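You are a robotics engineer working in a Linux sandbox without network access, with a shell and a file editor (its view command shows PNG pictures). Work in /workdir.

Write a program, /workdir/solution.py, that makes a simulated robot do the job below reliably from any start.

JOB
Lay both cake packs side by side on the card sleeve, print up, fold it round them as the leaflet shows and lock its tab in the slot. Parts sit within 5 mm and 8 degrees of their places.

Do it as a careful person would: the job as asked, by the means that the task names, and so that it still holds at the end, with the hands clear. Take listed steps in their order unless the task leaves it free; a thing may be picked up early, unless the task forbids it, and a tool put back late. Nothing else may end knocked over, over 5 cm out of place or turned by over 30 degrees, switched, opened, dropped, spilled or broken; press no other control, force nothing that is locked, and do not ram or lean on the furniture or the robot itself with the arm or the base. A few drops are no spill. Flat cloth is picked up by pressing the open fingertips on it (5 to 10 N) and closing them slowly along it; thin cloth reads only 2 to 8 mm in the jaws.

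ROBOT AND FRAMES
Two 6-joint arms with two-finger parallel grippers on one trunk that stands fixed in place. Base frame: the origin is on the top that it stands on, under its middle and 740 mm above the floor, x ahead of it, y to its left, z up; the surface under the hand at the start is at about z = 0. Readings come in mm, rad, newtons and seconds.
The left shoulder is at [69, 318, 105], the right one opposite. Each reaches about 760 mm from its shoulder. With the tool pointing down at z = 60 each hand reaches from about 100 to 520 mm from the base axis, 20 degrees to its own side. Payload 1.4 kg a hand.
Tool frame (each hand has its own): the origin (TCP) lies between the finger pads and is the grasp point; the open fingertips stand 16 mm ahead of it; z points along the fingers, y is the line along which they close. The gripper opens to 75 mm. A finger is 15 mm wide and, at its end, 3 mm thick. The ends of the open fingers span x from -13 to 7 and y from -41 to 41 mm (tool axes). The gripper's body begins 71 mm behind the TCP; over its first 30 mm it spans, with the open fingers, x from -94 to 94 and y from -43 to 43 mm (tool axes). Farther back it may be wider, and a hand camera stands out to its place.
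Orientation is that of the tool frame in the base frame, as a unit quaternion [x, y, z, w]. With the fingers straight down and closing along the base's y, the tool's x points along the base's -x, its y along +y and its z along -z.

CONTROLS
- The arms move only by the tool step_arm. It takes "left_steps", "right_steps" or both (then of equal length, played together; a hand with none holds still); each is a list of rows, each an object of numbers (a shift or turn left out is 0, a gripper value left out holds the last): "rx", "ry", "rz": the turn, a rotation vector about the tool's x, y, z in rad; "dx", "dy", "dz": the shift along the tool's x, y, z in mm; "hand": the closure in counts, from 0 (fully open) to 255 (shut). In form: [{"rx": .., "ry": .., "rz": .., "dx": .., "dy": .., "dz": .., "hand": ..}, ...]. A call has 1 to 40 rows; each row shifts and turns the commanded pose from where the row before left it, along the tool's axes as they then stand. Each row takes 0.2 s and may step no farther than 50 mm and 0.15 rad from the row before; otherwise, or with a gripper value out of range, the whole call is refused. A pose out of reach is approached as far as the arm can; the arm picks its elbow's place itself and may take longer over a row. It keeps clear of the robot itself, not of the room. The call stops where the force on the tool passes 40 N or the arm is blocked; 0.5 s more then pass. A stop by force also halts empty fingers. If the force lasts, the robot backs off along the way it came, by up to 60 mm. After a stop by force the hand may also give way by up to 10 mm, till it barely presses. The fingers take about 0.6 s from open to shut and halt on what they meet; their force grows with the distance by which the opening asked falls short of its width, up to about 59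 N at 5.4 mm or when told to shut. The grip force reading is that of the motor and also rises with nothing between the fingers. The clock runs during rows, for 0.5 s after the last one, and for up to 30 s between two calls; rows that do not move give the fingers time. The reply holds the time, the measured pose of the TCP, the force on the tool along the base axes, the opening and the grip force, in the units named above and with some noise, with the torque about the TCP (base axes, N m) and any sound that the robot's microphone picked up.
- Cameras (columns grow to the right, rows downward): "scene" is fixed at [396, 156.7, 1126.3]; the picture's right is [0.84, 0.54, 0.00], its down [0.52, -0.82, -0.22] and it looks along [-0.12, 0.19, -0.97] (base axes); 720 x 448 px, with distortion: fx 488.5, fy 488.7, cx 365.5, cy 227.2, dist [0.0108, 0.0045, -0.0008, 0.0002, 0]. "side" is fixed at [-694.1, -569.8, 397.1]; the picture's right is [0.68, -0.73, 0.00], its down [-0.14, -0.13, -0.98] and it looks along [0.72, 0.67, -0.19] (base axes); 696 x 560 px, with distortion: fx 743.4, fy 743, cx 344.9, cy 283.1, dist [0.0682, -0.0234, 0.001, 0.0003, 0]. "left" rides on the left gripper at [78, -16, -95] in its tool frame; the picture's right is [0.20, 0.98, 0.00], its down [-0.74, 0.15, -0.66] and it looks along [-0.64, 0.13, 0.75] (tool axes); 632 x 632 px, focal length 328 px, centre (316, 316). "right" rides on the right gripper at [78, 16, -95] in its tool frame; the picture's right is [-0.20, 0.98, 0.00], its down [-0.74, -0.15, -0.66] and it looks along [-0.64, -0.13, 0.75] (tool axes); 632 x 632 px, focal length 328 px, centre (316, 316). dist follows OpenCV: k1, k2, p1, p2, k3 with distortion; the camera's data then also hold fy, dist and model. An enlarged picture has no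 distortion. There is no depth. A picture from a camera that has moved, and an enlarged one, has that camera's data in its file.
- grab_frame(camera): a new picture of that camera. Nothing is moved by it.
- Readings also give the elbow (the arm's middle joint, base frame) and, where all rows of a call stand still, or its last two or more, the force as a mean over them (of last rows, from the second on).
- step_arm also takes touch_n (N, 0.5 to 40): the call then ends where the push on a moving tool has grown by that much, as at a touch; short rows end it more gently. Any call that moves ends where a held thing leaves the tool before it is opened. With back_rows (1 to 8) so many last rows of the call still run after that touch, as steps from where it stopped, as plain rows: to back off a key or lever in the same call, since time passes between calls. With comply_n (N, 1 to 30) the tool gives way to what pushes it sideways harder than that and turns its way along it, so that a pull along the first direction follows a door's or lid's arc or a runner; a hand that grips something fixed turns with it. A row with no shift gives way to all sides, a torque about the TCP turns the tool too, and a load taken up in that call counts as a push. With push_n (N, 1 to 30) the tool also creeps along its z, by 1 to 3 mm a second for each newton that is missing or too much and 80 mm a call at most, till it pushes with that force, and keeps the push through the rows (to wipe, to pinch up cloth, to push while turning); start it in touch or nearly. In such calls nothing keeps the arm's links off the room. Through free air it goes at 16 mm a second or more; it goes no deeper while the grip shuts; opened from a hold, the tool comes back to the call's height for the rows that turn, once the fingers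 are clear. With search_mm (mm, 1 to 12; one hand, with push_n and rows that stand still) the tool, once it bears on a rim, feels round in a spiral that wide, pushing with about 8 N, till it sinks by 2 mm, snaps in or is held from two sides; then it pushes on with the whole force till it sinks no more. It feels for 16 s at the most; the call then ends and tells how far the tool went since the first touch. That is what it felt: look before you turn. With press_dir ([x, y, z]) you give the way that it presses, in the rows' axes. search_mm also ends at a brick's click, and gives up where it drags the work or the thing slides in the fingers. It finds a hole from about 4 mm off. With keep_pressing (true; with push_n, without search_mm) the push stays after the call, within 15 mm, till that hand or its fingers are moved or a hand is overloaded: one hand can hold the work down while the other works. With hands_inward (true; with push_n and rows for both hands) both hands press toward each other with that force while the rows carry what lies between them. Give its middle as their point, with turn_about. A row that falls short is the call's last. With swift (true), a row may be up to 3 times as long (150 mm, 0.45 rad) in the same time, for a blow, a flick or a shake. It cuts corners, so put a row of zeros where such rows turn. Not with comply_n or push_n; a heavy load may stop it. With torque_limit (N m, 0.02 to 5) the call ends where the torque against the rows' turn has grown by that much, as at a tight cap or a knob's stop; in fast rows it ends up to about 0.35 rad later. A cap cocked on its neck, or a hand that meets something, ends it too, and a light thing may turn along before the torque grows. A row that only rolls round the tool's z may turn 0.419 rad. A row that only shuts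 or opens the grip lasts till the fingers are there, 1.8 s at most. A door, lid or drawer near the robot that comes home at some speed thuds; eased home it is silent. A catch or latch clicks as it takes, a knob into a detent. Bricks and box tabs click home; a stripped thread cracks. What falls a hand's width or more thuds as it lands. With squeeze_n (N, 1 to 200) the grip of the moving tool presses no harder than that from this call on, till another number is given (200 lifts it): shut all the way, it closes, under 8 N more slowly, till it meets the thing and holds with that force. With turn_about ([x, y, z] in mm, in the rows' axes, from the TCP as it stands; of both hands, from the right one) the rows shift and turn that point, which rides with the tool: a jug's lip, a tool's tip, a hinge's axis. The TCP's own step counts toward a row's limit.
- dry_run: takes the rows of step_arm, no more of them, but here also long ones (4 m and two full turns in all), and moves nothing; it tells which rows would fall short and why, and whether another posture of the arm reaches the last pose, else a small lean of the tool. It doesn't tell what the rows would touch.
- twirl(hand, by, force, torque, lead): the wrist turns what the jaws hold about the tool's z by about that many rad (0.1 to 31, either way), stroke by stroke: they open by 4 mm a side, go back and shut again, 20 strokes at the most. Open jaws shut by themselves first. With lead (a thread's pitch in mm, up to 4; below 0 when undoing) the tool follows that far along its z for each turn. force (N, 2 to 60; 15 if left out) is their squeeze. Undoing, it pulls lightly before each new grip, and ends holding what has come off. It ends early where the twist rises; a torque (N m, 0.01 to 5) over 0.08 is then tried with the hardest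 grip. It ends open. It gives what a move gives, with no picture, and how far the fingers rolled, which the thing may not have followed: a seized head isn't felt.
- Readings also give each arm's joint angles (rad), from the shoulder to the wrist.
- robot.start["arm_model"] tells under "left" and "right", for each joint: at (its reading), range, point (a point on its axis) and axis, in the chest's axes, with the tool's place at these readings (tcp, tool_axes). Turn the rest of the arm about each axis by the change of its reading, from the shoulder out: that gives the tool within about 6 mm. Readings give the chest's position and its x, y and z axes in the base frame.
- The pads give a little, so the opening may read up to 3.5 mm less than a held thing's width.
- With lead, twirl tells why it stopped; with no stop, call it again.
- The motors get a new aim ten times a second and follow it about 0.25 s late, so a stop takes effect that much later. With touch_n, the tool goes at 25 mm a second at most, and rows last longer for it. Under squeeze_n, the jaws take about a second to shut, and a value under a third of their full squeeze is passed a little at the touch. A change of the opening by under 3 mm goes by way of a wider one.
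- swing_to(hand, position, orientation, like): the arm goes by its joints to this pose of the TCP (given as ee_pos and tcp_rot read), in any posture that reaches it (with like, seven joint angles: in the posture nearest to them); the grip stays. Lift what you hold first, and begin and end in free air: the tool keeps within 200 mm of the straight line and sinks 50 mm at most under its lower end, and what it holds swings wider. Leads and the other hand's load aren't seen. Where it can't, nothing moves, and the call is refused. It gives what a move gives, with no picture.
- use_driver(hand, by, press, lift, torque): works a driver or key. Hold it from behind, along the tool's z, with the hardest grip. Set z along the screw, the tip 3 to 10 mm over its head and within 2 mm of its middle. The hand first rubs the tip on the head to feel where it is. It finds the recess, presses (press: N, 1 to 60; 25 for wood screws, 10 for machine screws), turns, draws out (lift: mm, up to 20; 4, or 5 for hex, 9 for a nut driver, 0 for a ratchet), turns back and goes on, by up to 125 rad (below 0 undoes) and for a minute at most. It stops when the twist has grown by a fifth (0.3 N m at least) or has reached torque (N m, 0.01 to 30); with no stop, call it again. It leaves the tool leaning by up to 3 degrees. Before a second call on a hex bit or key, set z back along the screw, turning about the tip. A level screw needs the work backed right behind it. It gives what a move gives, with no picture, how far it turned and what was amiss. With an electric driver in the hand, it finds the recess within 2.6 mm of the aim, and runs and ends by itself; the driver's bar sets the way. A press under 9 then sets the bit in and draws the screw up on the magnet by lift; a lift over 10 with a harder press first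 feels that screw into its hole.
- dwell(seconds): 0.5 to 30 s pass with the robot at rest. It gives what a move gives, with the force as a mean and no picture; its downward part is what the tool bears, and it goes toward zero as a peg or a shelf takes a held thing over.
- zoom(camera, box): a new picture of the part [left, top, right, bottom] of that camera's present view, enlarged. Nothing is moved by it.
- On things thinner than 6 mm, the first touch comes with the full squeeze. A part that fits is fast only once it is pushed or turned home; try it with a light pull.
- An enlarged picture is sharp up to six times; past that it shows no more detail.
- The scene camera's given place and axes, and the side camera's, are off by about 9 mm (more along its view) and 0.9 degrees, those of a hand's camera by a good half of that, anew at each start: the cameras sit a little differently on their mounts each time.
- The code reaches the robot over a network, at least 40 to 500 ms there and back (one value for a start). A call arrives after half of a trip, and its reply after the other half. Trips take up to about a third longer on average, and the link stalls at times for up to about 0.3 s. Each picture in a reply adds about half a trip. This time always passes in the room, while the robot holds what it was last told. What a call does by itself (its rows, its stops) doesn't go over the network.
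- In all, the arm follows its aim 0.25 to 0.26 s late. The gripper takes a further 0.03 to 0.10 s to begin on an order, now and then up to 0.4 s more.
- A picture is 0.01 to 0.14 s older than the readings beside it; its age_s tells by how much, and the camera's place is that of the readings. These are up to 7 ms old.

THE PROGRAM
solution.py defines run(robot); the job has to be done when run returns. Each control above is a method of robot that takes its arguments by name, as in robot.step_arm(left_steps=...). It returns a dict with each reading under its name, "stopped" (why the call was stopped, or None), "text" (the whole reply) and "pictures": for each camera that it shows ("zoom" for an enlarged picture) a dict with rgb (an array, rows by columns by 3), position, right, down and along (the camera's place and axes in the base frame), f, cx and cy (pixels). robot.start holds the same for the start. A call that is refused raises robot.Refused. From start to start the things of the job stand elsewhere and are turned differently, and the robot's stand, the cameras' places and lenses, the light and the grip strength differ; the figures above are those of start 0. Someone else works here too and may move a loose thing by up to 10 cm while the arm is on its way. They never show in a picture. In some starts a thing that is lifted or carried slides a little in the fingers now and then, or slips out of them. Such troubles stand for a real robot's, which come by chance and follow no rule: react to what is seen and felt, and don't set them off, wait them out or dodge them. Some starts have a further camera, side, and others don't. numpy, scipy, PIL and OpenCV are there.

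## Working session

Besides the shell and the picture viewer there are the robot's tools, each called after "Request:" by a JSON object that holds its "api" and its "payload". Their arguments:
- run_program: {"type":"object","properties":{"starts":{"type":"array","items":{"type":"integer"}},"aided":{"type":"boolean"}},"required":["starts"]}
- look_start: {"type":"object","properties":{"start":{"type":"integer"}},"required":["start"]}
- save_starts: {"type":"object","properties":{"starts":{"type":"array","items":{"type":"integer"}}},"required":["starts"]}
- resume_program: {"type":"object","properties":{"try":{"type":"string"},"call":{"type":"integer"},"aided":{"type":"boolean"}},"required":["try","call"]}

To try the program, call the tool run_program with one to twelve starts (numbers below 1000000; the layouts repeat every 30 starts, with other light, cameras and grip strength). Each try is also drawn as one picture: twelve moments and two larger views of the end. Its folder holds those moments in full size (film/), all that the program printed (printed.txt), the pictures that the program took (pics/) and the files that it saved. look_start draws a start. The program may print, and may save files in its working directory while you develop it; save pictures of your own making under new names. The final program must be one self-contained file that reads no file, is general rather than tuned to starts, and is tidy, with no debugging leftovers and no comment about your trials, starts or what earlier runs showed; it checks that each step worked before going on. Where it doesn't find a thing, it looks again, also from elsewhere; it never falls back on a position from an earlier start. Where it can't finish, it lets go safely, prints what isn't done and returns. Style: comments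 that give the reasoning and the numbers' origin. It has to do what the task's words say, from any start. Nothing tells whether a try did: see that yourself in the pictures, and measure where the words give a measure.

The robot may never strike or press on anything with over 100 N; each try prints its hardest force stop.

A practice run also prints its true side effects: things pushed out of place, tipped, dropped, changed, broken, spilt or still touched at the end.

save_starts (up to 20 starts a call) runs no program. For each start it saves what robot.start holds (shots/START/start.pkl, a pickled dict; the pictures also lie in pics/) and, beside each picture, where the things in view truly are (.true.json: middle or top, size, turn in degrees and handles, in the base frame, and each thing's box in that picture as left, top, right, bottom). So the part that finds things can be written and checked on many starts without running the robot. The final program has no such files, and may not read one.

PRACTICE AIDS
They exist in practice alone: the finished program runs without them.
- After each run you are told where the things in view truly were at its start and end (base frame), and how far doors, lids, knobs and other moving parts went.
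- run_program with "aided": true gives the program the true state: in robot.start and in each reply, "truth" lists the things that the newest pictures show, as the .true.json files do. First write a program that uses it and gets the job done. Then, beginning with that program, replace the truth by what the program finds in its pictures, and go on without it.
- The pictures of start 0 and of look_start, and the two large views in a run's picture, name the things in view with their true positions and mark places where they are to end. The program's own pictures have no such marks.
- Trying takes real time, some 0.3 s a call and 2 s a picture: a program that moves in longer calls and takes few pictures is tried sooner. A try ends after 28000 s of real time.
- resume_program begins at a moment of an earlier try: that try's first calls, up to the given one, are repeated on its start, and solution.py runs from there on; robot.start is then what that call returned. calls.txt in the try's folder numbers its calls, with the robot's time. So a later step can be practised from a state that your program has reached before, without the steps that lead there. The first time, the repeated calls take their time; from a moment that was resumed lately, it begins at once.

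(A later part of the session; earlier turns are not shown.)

```bash
cd /workdir; mkdir -p dev view; cat > dev/overview.py <<'E'
import pickle, json, numpy as np, cv2
ims=[]
for s in range(30):
    d=pickle.load(open(f'shots/{s}/start.pkl','rb'))
    t=json.load(open(f'shots/{s}/pics/000_scene.true.json'))['things']
    print(s, list(d['pictures'].keys()), d['pictures']['scene']['rgb'].shape, d['pictures']['scene']['position'], 'L',d['left_ee_pos'],'R',d['right_ee_pos'], 'base', d['arm_model']['left']['point'][0], d['arm_model']['right']['point'][0], d['chest position'])
    for x in t:
        if 'size' in x: print('    ',x['name'],x['centre'],x['size'],x['yaw'],x['tilt'])
        else: print('    ',x['name'],x['centre'],x.get('pivot'),x.get('now'), x.get('handles'))
    im=cv2.resize(d['pictures']['scene']['rgb'],(640,400))[:,:,::-1].copy()
    cv2.putText(im,str(s),(10,30),0,1,(0,0,255),2)
    ims.append(im)
for k in range(3):
    a=ims[k*12:(k+1)*12]
    while len(a)<12: a.append(np.zeros_like(ims[0]))
    cv2.imwrite(f'view/ov{k}.jpg',np.vstack([np.hstack(a[i*3:i*3+3]) for i in range(4)]))
E
python3 dev/overview.py
```

```text
0 ['scene', 'right', 'left', 'side'] (448, 720, 3) [ 396.   156.7 1126.3] L [187.8, 629.4, 116.5] R [299.0, -242.9, 179.8] base [60.0, 300.0, -40.9] [60.0, -300.0, -40.9] [-0.2, -0.1, 105.1]
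     card sleeve [189.0, 221.0, 1.0] [121.0, 80.0, 2.0] 62.0 0
     cake pack [286.0, 492.0, 20.0] [120.0, 50.0, 40.0] 146.0 0
     cake pack [434.0, 553.0, 20.0] [120.0, 50.0, 40.0] -165.0 0
     card sleeve tab wall [297.0, 425.0, 8.0] [288.0, 407.0, 1.0] 20.0 [[303.0, 436.0, 13.0]]
     card sleeve top panel [263.0, 360.0, 1.0] [238.0, 313.0, 1.0] -0.0 None
     twin pack leaflet [430.0, 24.0, 133.0] [420.0, 193.0, 265.0] -122.0 0
     card sleeve side wall [228.0, 294.0, 1.0] [217.0, 274.0, 1.0] -0.0 None
1 ['scene', 'right', 'left', 'side'] (448, 720, 3) [ 315.   363.7 1135.8] L [187.3, 629.7, 120.9] R [300.6, -242.5, 178.7] base [60.0, 300.0, -40.9] [60.0, -300.0, -40.9] [-0.1, 0.1, 105.0]
     card sleeve [219.0, 256.0, 1.0] [121.0, 80.0, 2.0] -138.0 0
     cake pack [213.0, 436.0, 20.0] [120.0, 50.0, 40.0] -75.0 0
     cake pack [415.0, 560.0, 20.0] [120.0, 50.0, 40.0] 161.0 0
     twin pack leaflet [342.0, 113.0, 133.0] [420.0, 193.0, 265.0] -143.0 0
     card sleeve side wall [158.0, 201.0, 1.0] [174.0, 216.0, 1.0] -0.0 None
2 ['scene', 'right', 'left', 'side'] (448, 720, 3) [  -5.1  512.3 1046.7] L [187.3, 628.9, 122.2] R [300.1, -242.0, 178.7] base [60.0, 300.0, -40.9] [60.0, -300.0, -40.9] [0.2, 0.0, 104.8]
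     card sleeve [250.0, 296.0, 1.0] [121.0, 80.0, 2.0] -127.0 0
     cake pack [483.0, 383.0, 20.0] [120.0, 50.0, 40.0] -76.0 0
     cake pack [332.0, 540.0, 20.0] [120.0, 50.0, 40.0] 88.0 0
     twin pack leaflet [453.0, 71.0, 133.0] [420.0, 193.0, 265.0] -140.0 0
     card sleeve side wall [201.0, 230.0, 1.0] [214.0, 248.0, 1.0] -0.0 None
     card sleeve tab wall [112.0, 111.0, 8.0] [124.0, 127.0, 1.0] 20.0 [[104.0, 101.0, 13.0]]
3 ['scene', 'right', 'left', 'side'] (448, 720, 3) [-893.8  -98.2 1333.5] L [158.4, 536.1, 151.7] R [299.9, -242.7, 179.3] base [60.0, 300.0, -40.9] [60.0, -300.0, -40.9] [0.1, 0.1, 104.9]
     card sleeve [201.0, 216.0, 1.0] [121.0, 80.0, 2.0] 155.0 0
     cake pack [332.0, 318.0, 20.0] [120.0, 50.0, 40.0] 144.0 0
     cake pack [359.0, 499.0, 20.0] [120.0, 50.0, 40.0] 102.0 0
     twin pack leaflet [411.0, 16.0, 133.0] [420.0, 193.0, 265.0] -137.0 0
     card sleeve tab wall [-10.0, 312.0, 8.0] [9.0, 304.0, 1.0] 20.0 [[-21.0, 318.0, 13.0]]
     card sleeve top panel [57.0, 282.0, 1.0] [106.0, 260.0, 1.0] -0.0 None
     card sleeve side wall [126.0, 251.0, 1.0] [146.0, 242.0, 1.0] -0.0 None
4 ['scene', 'right', 'left', 'side'] (448, 720, 3) [-240.1  421.  1347. ] L [159.7, 541.4, 126.7] R [299.7, -245.0, 179.6] base [60.0, 300.0, -40.9] [60.0, -300.0, -40.9] [0.2, 0.1, 104.8]
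     card sleeve [164.0, 120.0, 1.0] [121.0, 80.0, 2.0] 137.0 0
     cake pack [219.0, 402.0, 20.0] [120.0, 50.0, 40.0] 127.0 0
     cake pack [367.0, 496.0, 20.0] [120.0, 50.0, 40.0] 102.0 0
     twin pack leaflet [356.0, -5.0, 133.0] [420.0, 193.0, 265.0] -129.0 0
     card sleeve tab wall [-4.0, 278.0, 8.0] [11.0, 265.0, 1.0] 20.0 [[-13.0, 287.0, 13.0]]
     card sleeve top panel [50.0, 228.0, 1.0] [89.0, 191.0, 1.0] -0.0 None
     card sleeve side wall [104.0, 176.0, 1.0] [120.0, 161.0, 1.0] -0.0 None
5 ['scene', 'right', 'left', 'side'] (448, 720, 3) [ 333.   -59.6 1112.2] L [397.2, 296.7, 110.0] R [397.1, -296.3, 118.5] base [60.0, 300.0, -40.9] [60.0, -300.0, -40.9] [0.1, -0.1, 105.1]
     card sleeve [158.0, -167.0, 1.0] [121.0, 80.0, 2.0] -158.0 0
     cake pack [213.0, -332.0, 20.0] [120.0, 50.0, 40.0] 93.0 0
     cake pack [-4.0, -537.0, 20.0] [120.0, 50.0, 40.0] -65.0 0
     card sleeve side wall [81.0, -197.0, 1.0] [101.0, -189.0, 1.0] -0.0 None
     card sleeve top panel [11.0, -225.0, 1.0] [61.0, -205.0, 1.0] -0.0 None
6 ['scene', 'right', 'left', 'side'] (448, 720, 3) [-388.1  157.2  780.3] L [189.3, 627.5, 116.5] R [299.3, -242.9, 178.7] base [60.0, 300.0, -40.9] [60.0, -300.0, -40.9] [-0.1, 0.0, 104.9]
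     card sleeve [128.0, 173.0, 1.0] [121.0, 80.0, 2.0] 151.0 0
     cake pack [243.0, 302.0, 20.0] [120.0, 50.0, 40.0] 51.0 0
     cake pack [396.0, 431.0, 20.0] [120.0, 50.0, 40.0] 111.0 0
     twin pack leaflet [428.0, 34.0, 133.0] [420.0, 193.0, 265.0] -130.0 0
     card sleeve top panel [-10.0, 249.0, 1.0] [37.0, 223.0, 1.0] -0.0 None
     card sleeve tab wall [-75.0, 285.0, 8.0] [-57.0, 275.0, 1.0] 20.0 [[-86.0, 291.0, 13.0]]
     card sleeve side wall [55.0, 213.0, 1.0] [75.0, 202.0, 1.0] -0.0 None
7 ['scene', 'right', 'left', 'side'] (448, 720, 3) [   9.   151.3 1054.2] L [159.1, 541.5, 124.2] R [299.2, -242.8, 179.5] base [60.0, 300.0, -40.9] [60.0, -300.0, -40.9] [0.0, -0.1, 105.1]
     card sleeve [228.0, 298.0, 1.0] [121.0, 80.0, 2.0] -139.0 0
     cake pack [355.0, 376.0, 20.0] [120.0, 50.0, 40.0] -132.0 0
     cake pack [304.0, 477.0, 20.0] [120.0, 50.0, 40.0] 171.0 0
     card sleeve side wall [166.0, 244.0, 1.0] [182.0, 258.0, 1.0] -0.0 None
     card sleeve top panel [109.0, 194.0, 1.0] [149.0, 229.0, 1.0] -0.0 None
     twin pack leaflet [455.0, 112.0, 133.0] [420.0, 193.0, 265.0] -140.0 0
     card sleeve tab wall [54.0, 146.0, 8.0] [69.0, 159.0, 1.0] 20.0 [[44.0, 137.0, 13.0]]
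8 ['scene', 'right', 'left', 'side'] (448, 720, 3) [ 184.   285.7 1061.7] L [160.4, 541.6, 128.4] R [298.8, -242.4, 179.6] base [60.0, 300.0, -40.9] [60.0, -300.0, -40.9] [0.0, -0.2, 104.7]
     card sleeve [200.0, 241.0, 1.0] [121.0, 80.0, 2.0] -107.0 0
     cake pack [395.0, 307.0, 20.0] [120.0, 50.0, 40.0] 55.0 0
     cake pack [434.0, 450.0, 20.0] [120.0, 50.0, 40.0] 152.0 0
     card sleeve tab wall [132.0, 20.0, 8.0] [138.0, 39.0, 1.0] 20.0 [[128.0, 8.0, 13.0]]
     twin pack leaflet [438.0, 64.0, 133.0] [420.0, 193.0, 265.0] -147.0 0
     card sleeve side wall [176.0, 162.0, 1.0] [182.0, 183.0, 1.0] -0.0 None
     card sleeve top panel [153.0, 90.0, 1.0] [169.0, 141.0, 1.0] -0.0 None
9 ['scene', 'right', 'left', 'side'] (448, 720, 3) [ 258.1  118.6 1086.4] L [187.5, 629.7, 121.8] R [298.3, -243.2, 179.3] base [60.0, 300.0, -40.9] [60.0, -300.0, -40.9] [-0.1, 0.0, 105.0]
     card sleeve [246.0, 214.0, 1.0] [121.0, 80.0, 2.0] 110.0 0
     cake pack [336.0, 496.0, 20.0] [120.0, 50.0, 40.0] -83.0 0
     cake pack [422.0, 401.0, 20.0] [120.0, 50.0, 40.0] 33.0 0
     card sleeve tab wall [167.0, 431.0, 8.0] [174.0, 412.0, 1.0] 20.0 [[163.0, 443.0, 13.0]]
     card sleeve top panel [192.0, 362.0, 1.0] [210.0, 312.0, 1.0] -0.0 None
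     card sleeve side wall [218.0, 292.0, 1.0] [225.0, 271.0, 1.0] -0.0 None
     twin pack leaflet [456.0, 87.0, 133.0] [420.0, 193.0, 265.0] -135.0 0
10 ['scene', 'right', 'left', 'side'] (448, 720, 3) [-248.3  366.8 1374.6] L [187.3, 628.6, 114.7] R [299.6, -242.9, 178.8] base [60.0, 300.0, -40.9] [60.0, -300.0, -40.9] [-0.1, 0.0, 105.0]
     card sleeve [264.0, 242.0, 1.0] [121.0, 80.0, 2.0] -121.0 0
     cake pack [182.0, 392.0, 20.0] [120.0, 50.0, 40.0] 175.0 0
     cake pack [377.0, 577.0, 20.0] [120.0, 50.0, 40.0] 57.0 0
     twin pack leaflet [372.0, 39.0, 133.0] [420.0, 193.0, 265.0] -122.0 0
     card sleeve tab wall [145.0, 44.0, 8.0] [155.0, 61.0, 1.0] 20.0 [[138.0, 33.0, 13.0]]
     card sleeve top panel [183.0, 107.0, 1.0] [210.0, 153.0, 1.0] -0.0 None
11 ['scene', 'right', 'left', 'side'] (448, 720, 3) [ 3.2680e+02 -6.0000e-01  1.0877e+03] L [160.3, 542.3, 136.5] R [299.9, -242.8, 179.2] base [60.0, 300.0, -40.9] [60.0, -300.0, -40.9] [0.1, 0.1, 105.1]
     card sleeve [201.0, 391.0, 1.0] [121.0, 80.0, 2.0] -87.0 0
     cake pack [434.0, 418.0, 20.0] [120.0, 50.0, 40.0] 125.0 0
     cake pack [571.0, 410.0, 20.0] [120.0, 50.0, 40.0] -53.0 0
     card sleeve side wall [205.0, 309.0, 1.0] [204.0, 330.0, 1.0] -0.0 None
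     twin pack leaflet [324.0, 27.0, 133.0] [420.0, 193.0, 265.0] -130.0 0
     card sleeve top panel [209.0, 233.0, 1.0] [206.0, 287.0, 1.0] -0.0 None
     card sleeve tab wall [212.0, 160.0, 8.0] [211.0, 180.0, 1.0] 20.0 [[213.0, 147.0, 13.0]]
12 ['scene', 'right', 'left', 'side'] (448, 720, 3) [ 181.6  118.6 1106.9] L [159.8, 541.7, 137.3] R [299.4, -242.6, 179.4] base [60.0, 300.0, -40.9] [60.0, -300.0, -40.9] [0.2, 0.2, 104.9]
     card sleeve [225.0, 228.0, 1.0] [121.0, 80.0, 2.0] -155.0 0
     cake pack [374.0, 334.0, 20.0] [120.0, 50.0, 40.0] -141.0 0
     cake pack [353.0, 557.0, 20.0] [120.0, 50.0, 40.0] -180.0 0
     twin pack leaflet [422.0, 89.0, 133.0] [420.0, 193.0, 265.0] -117.0 0
     card sleeve side wall [150.0, 193.0, 1.0] [170.0, 203.0, 1.0] -0.0 None
     card sleeve top panel [82.0, 161.0, 1.0] [130.0, 184.0, 1.0] -0.0 None
13 ['scene', 'right', 'left', 'side'] (448, 720, 3) [ 185.3  177.4 1062.9] L [158.7, 537.9, 146.1] R [299.6, -241.7, 179.2] base [60.0, 300.0, -40.9] [60.0, -300.0, -40.9] [0.0, -0.1, 104.9]
     card sleeve [237.0, 332.0, 1.0] [121.0, 80.0, 2.0] -143.0 0
     cake pack [342.0, 441.0, 20.0] [120.0, 50.0, 40.0] 118.0 0
     cake pack [431.0, 338.0, 20.0] [120.0, 50.0, 40.0] -102.0 0
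     card sleeve side wall [171.0, 283.0, 1.0] [189.0, 296.0, 1.0] -0.0 None
     twin pack leaflet [292.0, 51.0, 133.0] [420.0, 193.0, 265.0] -140.0 0
     card sleeve top panel [111.0, 238.0, 1.0] [154.0, 270.0, 1.0] -0.0 None
     card sleeve tab wall [52.0, 194.0, 8.0] [68.0, 206.0, 1.0] 20.0 [[42.0, 186.0, 13.0]]
14 ['scene', 'right', 'left', 'side'] (448, 720, 3) [ -42.6  240.9 1040.1] L [187.8, 629.0, 103.7] R [299.7, -241.8, 179.4] base [60.0, 300.0, -40.9] [60.0, -300.0, -40.9] [-0.1, -0.1, 105.1]
     card sleeve [101.0, 138.0, 1.0] [121.0, 80.0, 2.0] -120.0 0
     cake pack [265.0, 219.0, 20.0] [120.0, 50.0, 40.0] -147.0 0
     cake pack [272.0, 417.0, 20.0] [120.0, 50.0, 40.0] -161.0 0
     twin pack leaflet [257.0, -39.0, 133.0] [420.0, 193.0, 265.0] -138.0 0
     card sleeve tab wall [-16.0, -61.0, 8.0] [-6.0, -43.0, 1.0] 20.0 [[-22.0, -72.0, 13.0]]
     card sleeve top panel [21.0, 3.0, 1.0] [48.0, 49.0, 1.0] -0.0 None
     card sleeve side wall [59.0, 67.0, 1.0] [70.0, 86.0, 1.0] -0.0 None
15 ['scene', 'right', 'left', 'side'] (448, 720, 3) [ 502.9   65.4 1082.4] L [186.2, 625.4, 113.2] R [299.7, -242.8, 179.3] base [60.0, 300.0, -40.9] [60.0, -300.0, -40.9] [0.0, -0.0, 105.0]
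     card sleeve [227.0, 326.0, 1.0] [121.0, 80.0, 2.0] -158.0 0
     cake pack [307.0, 492.0, 20.0] [120.0, 50.0, 40.0] -89.0 0
     cake pack [528.0, 436.0, 20.0] [120.0, 50.0, 40.0] 62.0 0
     card sleeve side wall [151.0, 295.0, 1.0] [171.0, 303.0, 1.0] -0.0 None
     card sleeve top panel [81.0, 266.0, 1.0] [131.0, 286.0, 1.0] -0.0 None
     twin pack leaflet [342.0, 126.0, 133.0] [420.0, 193.0, 265.0] -136.0 0
     card sleeve tab wall [13.0, 238.0, 8.0] [32.0, 246.0, 1.0] 20.0 [[2.0, 233.0, 13.0]]
16 ['scene', 'right', 'left', 'side'] (448, 720, 3) [ 494.5  324.7 1110.9] L [158.7, 542.5, 137.6] R [299.7, -242.7, 179.0] base [60.0, 300.0, -40.9] [60.0, -300.0, -40.9] [-0.0, -0.1, 105.0]
     card sleeve [266.0, 244.0, 1.0] [121.0, 80.0, 2.0] -150.0 0
     cake pack [323.0, 477.0, 20.0] [120.0, 50.0, 40.0] -58.0 0
     cake pack [594.0, 417.0, 20.0] [120.0, 50.0, 40.0] 93.0 0
     twin pack leaflet [459.0, 61.0, 133.0] [420.0, 193.0, 265.0] -121.0 0
     card sleeve side wall [195.0, 203.0, 1.0] [214.0, 214.0, 1.0] -0.0 None
     card sleeve top panel [129.0, 166.0, 1.0] [176.0, 193.0, 1.0] -0.0 None
     card sleeve tab wall [65.0, 129.0, 8.0] [83.0, 139.0, 1.0] 20.0 [[54.0, 123.0, 13.0]]
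17 ['scene', 'right', 'left', 'side'] (448, 720, 3) [ 265.4  618.6 1046.3] L [159.5, 541.9, 130.0] R [300.1, -242.9, 179.4] base [60.0, 300.0, -40.9] [60.0, -300.0, -40.9] [-0.0, -0.1, 104.9]
     card sleeve [226.0, 260.0, 1.0] [121.0, 80.0, 2.0] -108.0 0
     cake pack [271.0, 432.0, 20.0] [120.0, 50.0, 40.0] 108.0 0
     cake pack [411.0, 528.0, 20.0] [120.0, 50.0, 40.0] -11.0 0
     card sleeve tab wall [154.0, 40.0, 8.0] [160.0, 59.0, 1.0] 20.0 [[150.0, 28.0, 13.0]]
     twin pack leaflet [433.0, 90.0, 133.0] [420.0, 193.0, 265.0] -144.0 0
     card sleeve side wall [200.0, 182.0, 1.0] [207.0, 202.0, 1.0] -0.0 None
     card sleeve top panel [177.0, 110.0, 1.0] [193.0, 161.0, 1.0] -0.0 None
18 ['scene', 'right', 'left', 'side'] (448, 720, 3) [ 211.2  -84.9 1047.1] L [188.3, 628.8, 121.8] R [299.6, -242.4, 178.9] base [60.0, 300.0, -40.9] [60.0, -300.0, -40.9] [0.0, 0.1, 105.1]
     card sleeve [197.0, 407.0, 1.0] [121.0, 80.0, 2.0] -106.0 0
     cake pack [362.0, 257.0, 20.0] [120.0, 50.0, 40.0] -36.0 0
     cake pack [424.0, 450.0, 20.0] [120.0, 50.0, 40.0] -51.0 0
     twin pack leaflet [360.0, -29.0, 133.0] [420.0, 193.0, 265.0] -139.0 0
     card sleeve side wall [174.0, 328.0, 1.0] [180.0, 349.0, 1.0] -0.0 None
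     card sleeve top panel [153.0, 256.0, 1.0] [168.0, 307.0, 1.0] -0.0 None
19 ['scene', 'right', 'left', 'side'] (448, 720, 3) [ 502.4  -57.3 1065.4] L [396.0, 296.9, 110.2] R [187.9, -629.1, 117.0] base [60.0, 300.0, -40.9] [60.0, -300.0, -40.9] [-0.2, -0.0, 104.9]
     card sleeve [70.0, -131.0, 1.0] [121.0, 80.0, 2.0] 100.0 0
     cake pack [191.0, -403.0, 20.0] [120.0, 50.0, 40.0] 115.0 0
     cake pack [46.0, -511.0, 20.0] [120.0, 50.0, 40.0] -34.0 0
     card sleeve tab wall [29.0, 97.0, 8.0] [33.0, 77.0, 1.0] 20.0 [[27.0, 109.0, 13.0]]
20 ['scene', 'right', 'left', 'side'] (448, 720, 3) [ 307.9  364.9 1119.2] L [188.1, 628.6, 116.0] R [300.5, -241.8, 178.9] base [60.0, 300.0, -40.9] [60.0, -300.0, -40.9] [-0.0, 0.1, 105.1]
     card sleeve [237.0, 248.0, 1.0] [121.0, 80.0, 2.0] 174.0 0
     cake pack [347.0, 428.0, 20.0] [120.0, 50.0, 40.0] 173.0 0
     cake pack [448.0, 574.0, 20.0] [120.0, 50.0, 40.0] 142.0 0
     twin pack leaflet [405.0, 79.0, 133.0] [420.0, 193.0, 265.0] -133.0 0
     card sleeve side wall [155.0, 256.0, 1.0] [176.0, 254.0, 1.0] -0.0 None
     card sleeve top panel [80.0, 264.0, 1.0] [133.0, 258.0, 1.0] -0.0 None
     card sleeve tab wall [7.0, 271.0, 8.0] [27.0, 269.0, 1.0] 20.0 [[-6.0, 272.0, 13.0]]
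21 ['scene', 'right', 'left', 'side'] (448, 720, 3) [ 231.8  182.8 1131.9] L [158.8, 542.3, 125.8] R [396.9, -297.0, 118.8] base [60.0, 300.0, -40.9] [60.0, -300.0, -40.9] [-0.0, 0.2, 105.2]
     card sleeve [134.0, 188.0, 1.0] [121.0, 80.0, 2.0] -92.0 0
     cake pack [221.0, 357.0, 20.0] [120.0, 50.0, 40.0] 124.0 0
     cake pack [279.0, 547.0, 20.0] [120.0, 50.0, 40.0] -89.0 0
     card sleeve tab wall [127.0, -43.0, 8.0] [127.0, -23.0, 1.0] 20.0 [[127.0, -55.0, 13.0]]
     twin pack leaflet [425.0, 227.0, 133.0] [420.0, 193.0, 265.0] -94.0 0
     card sleeve top panel [129.0, 31.0, 1.0] [131.0, 84.0, 1.0] -0.0 None
22 ['scene', 'right', 'left', 'side'] (448, 720, 3) [ 173.3   57.7 1449.5] L [187.3, 628.9, 104.0] R [297.8, -243.4, 175.6] base [60.0, 300.0, -40.9] [60.0, -300.0, -40.9] [-0.1, -0.1, 104.9]
     card sleeve [226.0, 321.0, 1.0] [121.0, 80.0, 2.0] 143.0 0
     cake pack [398.0, 350.0, 20.0] [120.0, 50.0, 40.0] 122.0 0
     cake pack [343.0, 544.0, 20.0] [120.0, 50.0, 40.0] 8.0 0
     card sleeve tab wall [42.0, 461.0, 8.0] [58.0, 449.0, 1.0] 20.0 [[32.0, 469.0, 13.0]]
     card sleeve top panel [100.0, 417.0, 1.0] [143.0, 384.0, 1.0] -0.0 None
     card sleeve side wall [160.0, 371.0, 1.0] [178.0, 358.0, 1.0] -0.0 None
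     twin pack leaflet [451.0, 51.0, 133.0] [420.0, 193.0, 265.0] -139.0 0
23 ['scene', 'right', 'left', 'side'] (448, 720, 3) [ 338.7 -292.7 1308.2] L [397.4, 296.8, 122.7] R [300.6, -241.2, 180.1] base [60.0, 300.0, -40.9] [60.0, -300.0, -40.9] [0.0, -0.1, 105.2]
     card sleeve [162.0, 171.0, 1.0] [121.0, 80.0, 2.0] -178.0 0
     cake pack [233.0, 328.0, 20.0] [120.0, 50.0, 40.0] -167.0 0
     cake pack [371.0, 417.0, 20.0] [120.0, 50.0, 40.0] -95.0 0
     twin pack leaflet [416.0, 67.0, 133.0] [420.0, 193.0, 265.0] -147.0 0
     card sleeve side wall [80.0, 168.0, 1.0] [102.0, 169.0, 1.0] -0.0 None
     card sleeve top panel [5.0, 166.0, 1.0] [58.0, 167.0, 1.0] -0.0 None
24 ['scene', 'right', 'left', 'side'] (448, 720, 3) [ 504.6  356.8 1020. ] L [186.8, 628.7, 122.3] R [299.6, -242.8, 179.2] base [60.0, 300.0, -40.9] [60.0, -300.0, -40.9] [-0.2, -0.1, 105.2]
     card sleeve [239.0, 244.0, 1.0] [121.0, 80.0, 2.0] 131.0 0
     cake pack [264.0, 397.0, 20.0] [120.0, 50.0, 40.0] -53.0 0
     cake pack [372.0, 430.0, 20.0] [120.0, 50.0, 40.0] -41.0 0
     card sleeve tab wall [86.0, 418.0, 8.0] [99.0, 403.0, 1.0] 20.0 [[78.0, 427.0, 13.0]]
     twin pack leaflet [361.0, -6.0, 133.0] [420.0, 193.0, 265.0] -145.0 0
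     card sleeve top panel [135.0, 362.0, 1.0] [170.0, 322.0, 1.0] -0.0 None
     card sleeve side wall [184.0, 306.0, 1.0] [199.0, 290.0, 1.0] -0.0 None
25 ['scene', 'right', 'left', 'side'] (448, 720, 3) [  43.5  403.5 1002.5] L [159.8, 542.1, 133.8] R [296.6, -243.4, 175.7] base [60.0, 300.0, -40.9] [60.0, -300.0, -40.9] [0.1, 0.0, 104.9]
     card sleeve [128.0, 188.0, 1.0] [121.0, 80.0, 2.0] -169.0 0
     cake pack [286.0, 320.0, 20.0] [120.0, 50.0, 40.0] 121.0 0
     cake pack [371.0, 451.0, 20.0] [120.0, 50.0, 40.0] 163.0 0
     twin pack leaflet [414.0, 54.0, 133.0] [420.0, 193.0, 265.0] -119.0 0
     card sleeve side wall [47.0, 172.0, 1.0] [69.0, 176.0, 1.0] -0.0 None
26 ['scene', 'right', 'left', 'side'] (448, 720, 3) [  -3.   320.9 1057.2] L [159.6, 541.8, 125.7] R [299.9, -242.7, 179.1] base [60.0, 300.0, -40.9] [60.0, -300.0, -40.9] [0.0, -0.1, 105.0]
     card sleeve [254.0, 256.0, 1.0] [121.0, 80.0, 2.0] -133.0 0
     cake pack [336.0, 441.0, 20.0] [120.0, 50.0, 40.0] -1.0 0
     cake pack [455.0, 540.0, 20.0] [120.0, 50.0, 40.0] 152.0 0
     twin pack leaflet [395.0, 62.0, 133.0] [420.0, 193.0, 265.0] -121.0 0
     card sleeve side wall [197.0, 196.0, 1.0] [212.0, 212.0, 1.0] -0.0 None
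     card sleeve top panel [145.0, 142.0, 1.0] [182.0, 181.0, 1.0] -0.0 None
     card sleeve tab wall [95.0, 88.0, 8.0] [109.0, 103.0, 1.0] 20.0 [[86.0, 79.0, 13.0]]
27 ['scene', 'right', 'left', 'side'] (448, 720, 3) [ 351.2  130.2 1099.2] L [188.1, 628.7, 108.2] R [299.7, -242.3, 179.4] base [60.0, 300.0, -40.9] [60.0, -300.0, -40.9] [0.1, -0.1, 105.1]
     card sleeve [234.0, 221.0, 1.0] [121.0, 80.0, 2.0] 25.0 0
     cake pack [258.0, 422.0, 20.0] [120.0, 50.0, 40.0] -37.0 0
     cake pack [453.0, 461.0, 20.0] [120.0, 50.0, 40.0] -9.0 0
     card sleeve top panel [377.0, 288.0, 1.0] [328.0, 265.0, 1.0] -0.0 None
     card sleeve side wall [309.0, 256.0, 1.0] [289.0, 247.0, 1.0] -0.0 None
     card sleeve tab wall [443.0, 319.0, 8.0] [425.0, 311.0, 1.0] 20.0 [[455.0, 325.0, 13.0]]
     twin pack leaflet [516.0, 129.0, 133.0] [420.0, 193.0, 265.0] -121.0 0
28 ['scene', 'right', 'left', 'side'] (448, 720, 3) [ 396.2   58.9 1095.9] L [159.3, 541.5, 132.8] R [300.1, -242.8, 178.9] base [60.0, 300.0, -40.9] [60.0, -300.0, -40.9] [-0.1, 0.1, 105.0]
     card sleeve [269.0, 204.0, 1.0] [121.0, 80.0, 2.0] -171.0 0
     cake pack [425.0, 391.0, 20.0] [120.0, 50.0, 40.0] -15.0 0
     cake pack [441.0, 572.0, 20.0] [120.0, 50.0, 40.0] 146.0 0
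     twin pack leaflet [338.0, -20.0, 133.0] [420.0, 193.0, 265.0] -142.0 0
     card sleeve side wall [188.0, 191.0, 1.0] [209.0, 195.0, 1.0] -0.0 None
     card sleeve top panel [113.0, 179.0, 1.0] [166.0, 188.0, 1.0] -0.0 None
     card sleeve tab wall [41.0, 167.0, 8.0] [61.0, 171.0, 1.0] 20.0 [[28.0, 165.0, 13.0]]
29 ['scene', 'right', 'left', 'side'] (448, 720, 3) [ 239.9  398.  1087. ] L [187.0, 628.3, 97.8] R [299.6, -243.0, 178.7] base [60.0, 300.0, -40.9] [60.0, -300.0, -40.9] [0.0, -0.1, 105.1]
     card sleeve [228.0, 286.0, 1.0] [121.0, 80.0, 2.0] -135.0 0
     cake pack [390.0, 533.0, 20.0] [120.0, 50.0, 40.0] 119.0 0
     cake pack [517.0, 381.0, 20.0] [120.0, 50.0, 40.0] 135.0 0
     twin pack leaflet [391.0, 76.0, 133.0] [420.0, 193.0, 265.0] -137.0 0
     card sleeve side wall [170.0, 228.0, 1.0] [185.0, 243.0, 1.0] -0.0 None
```

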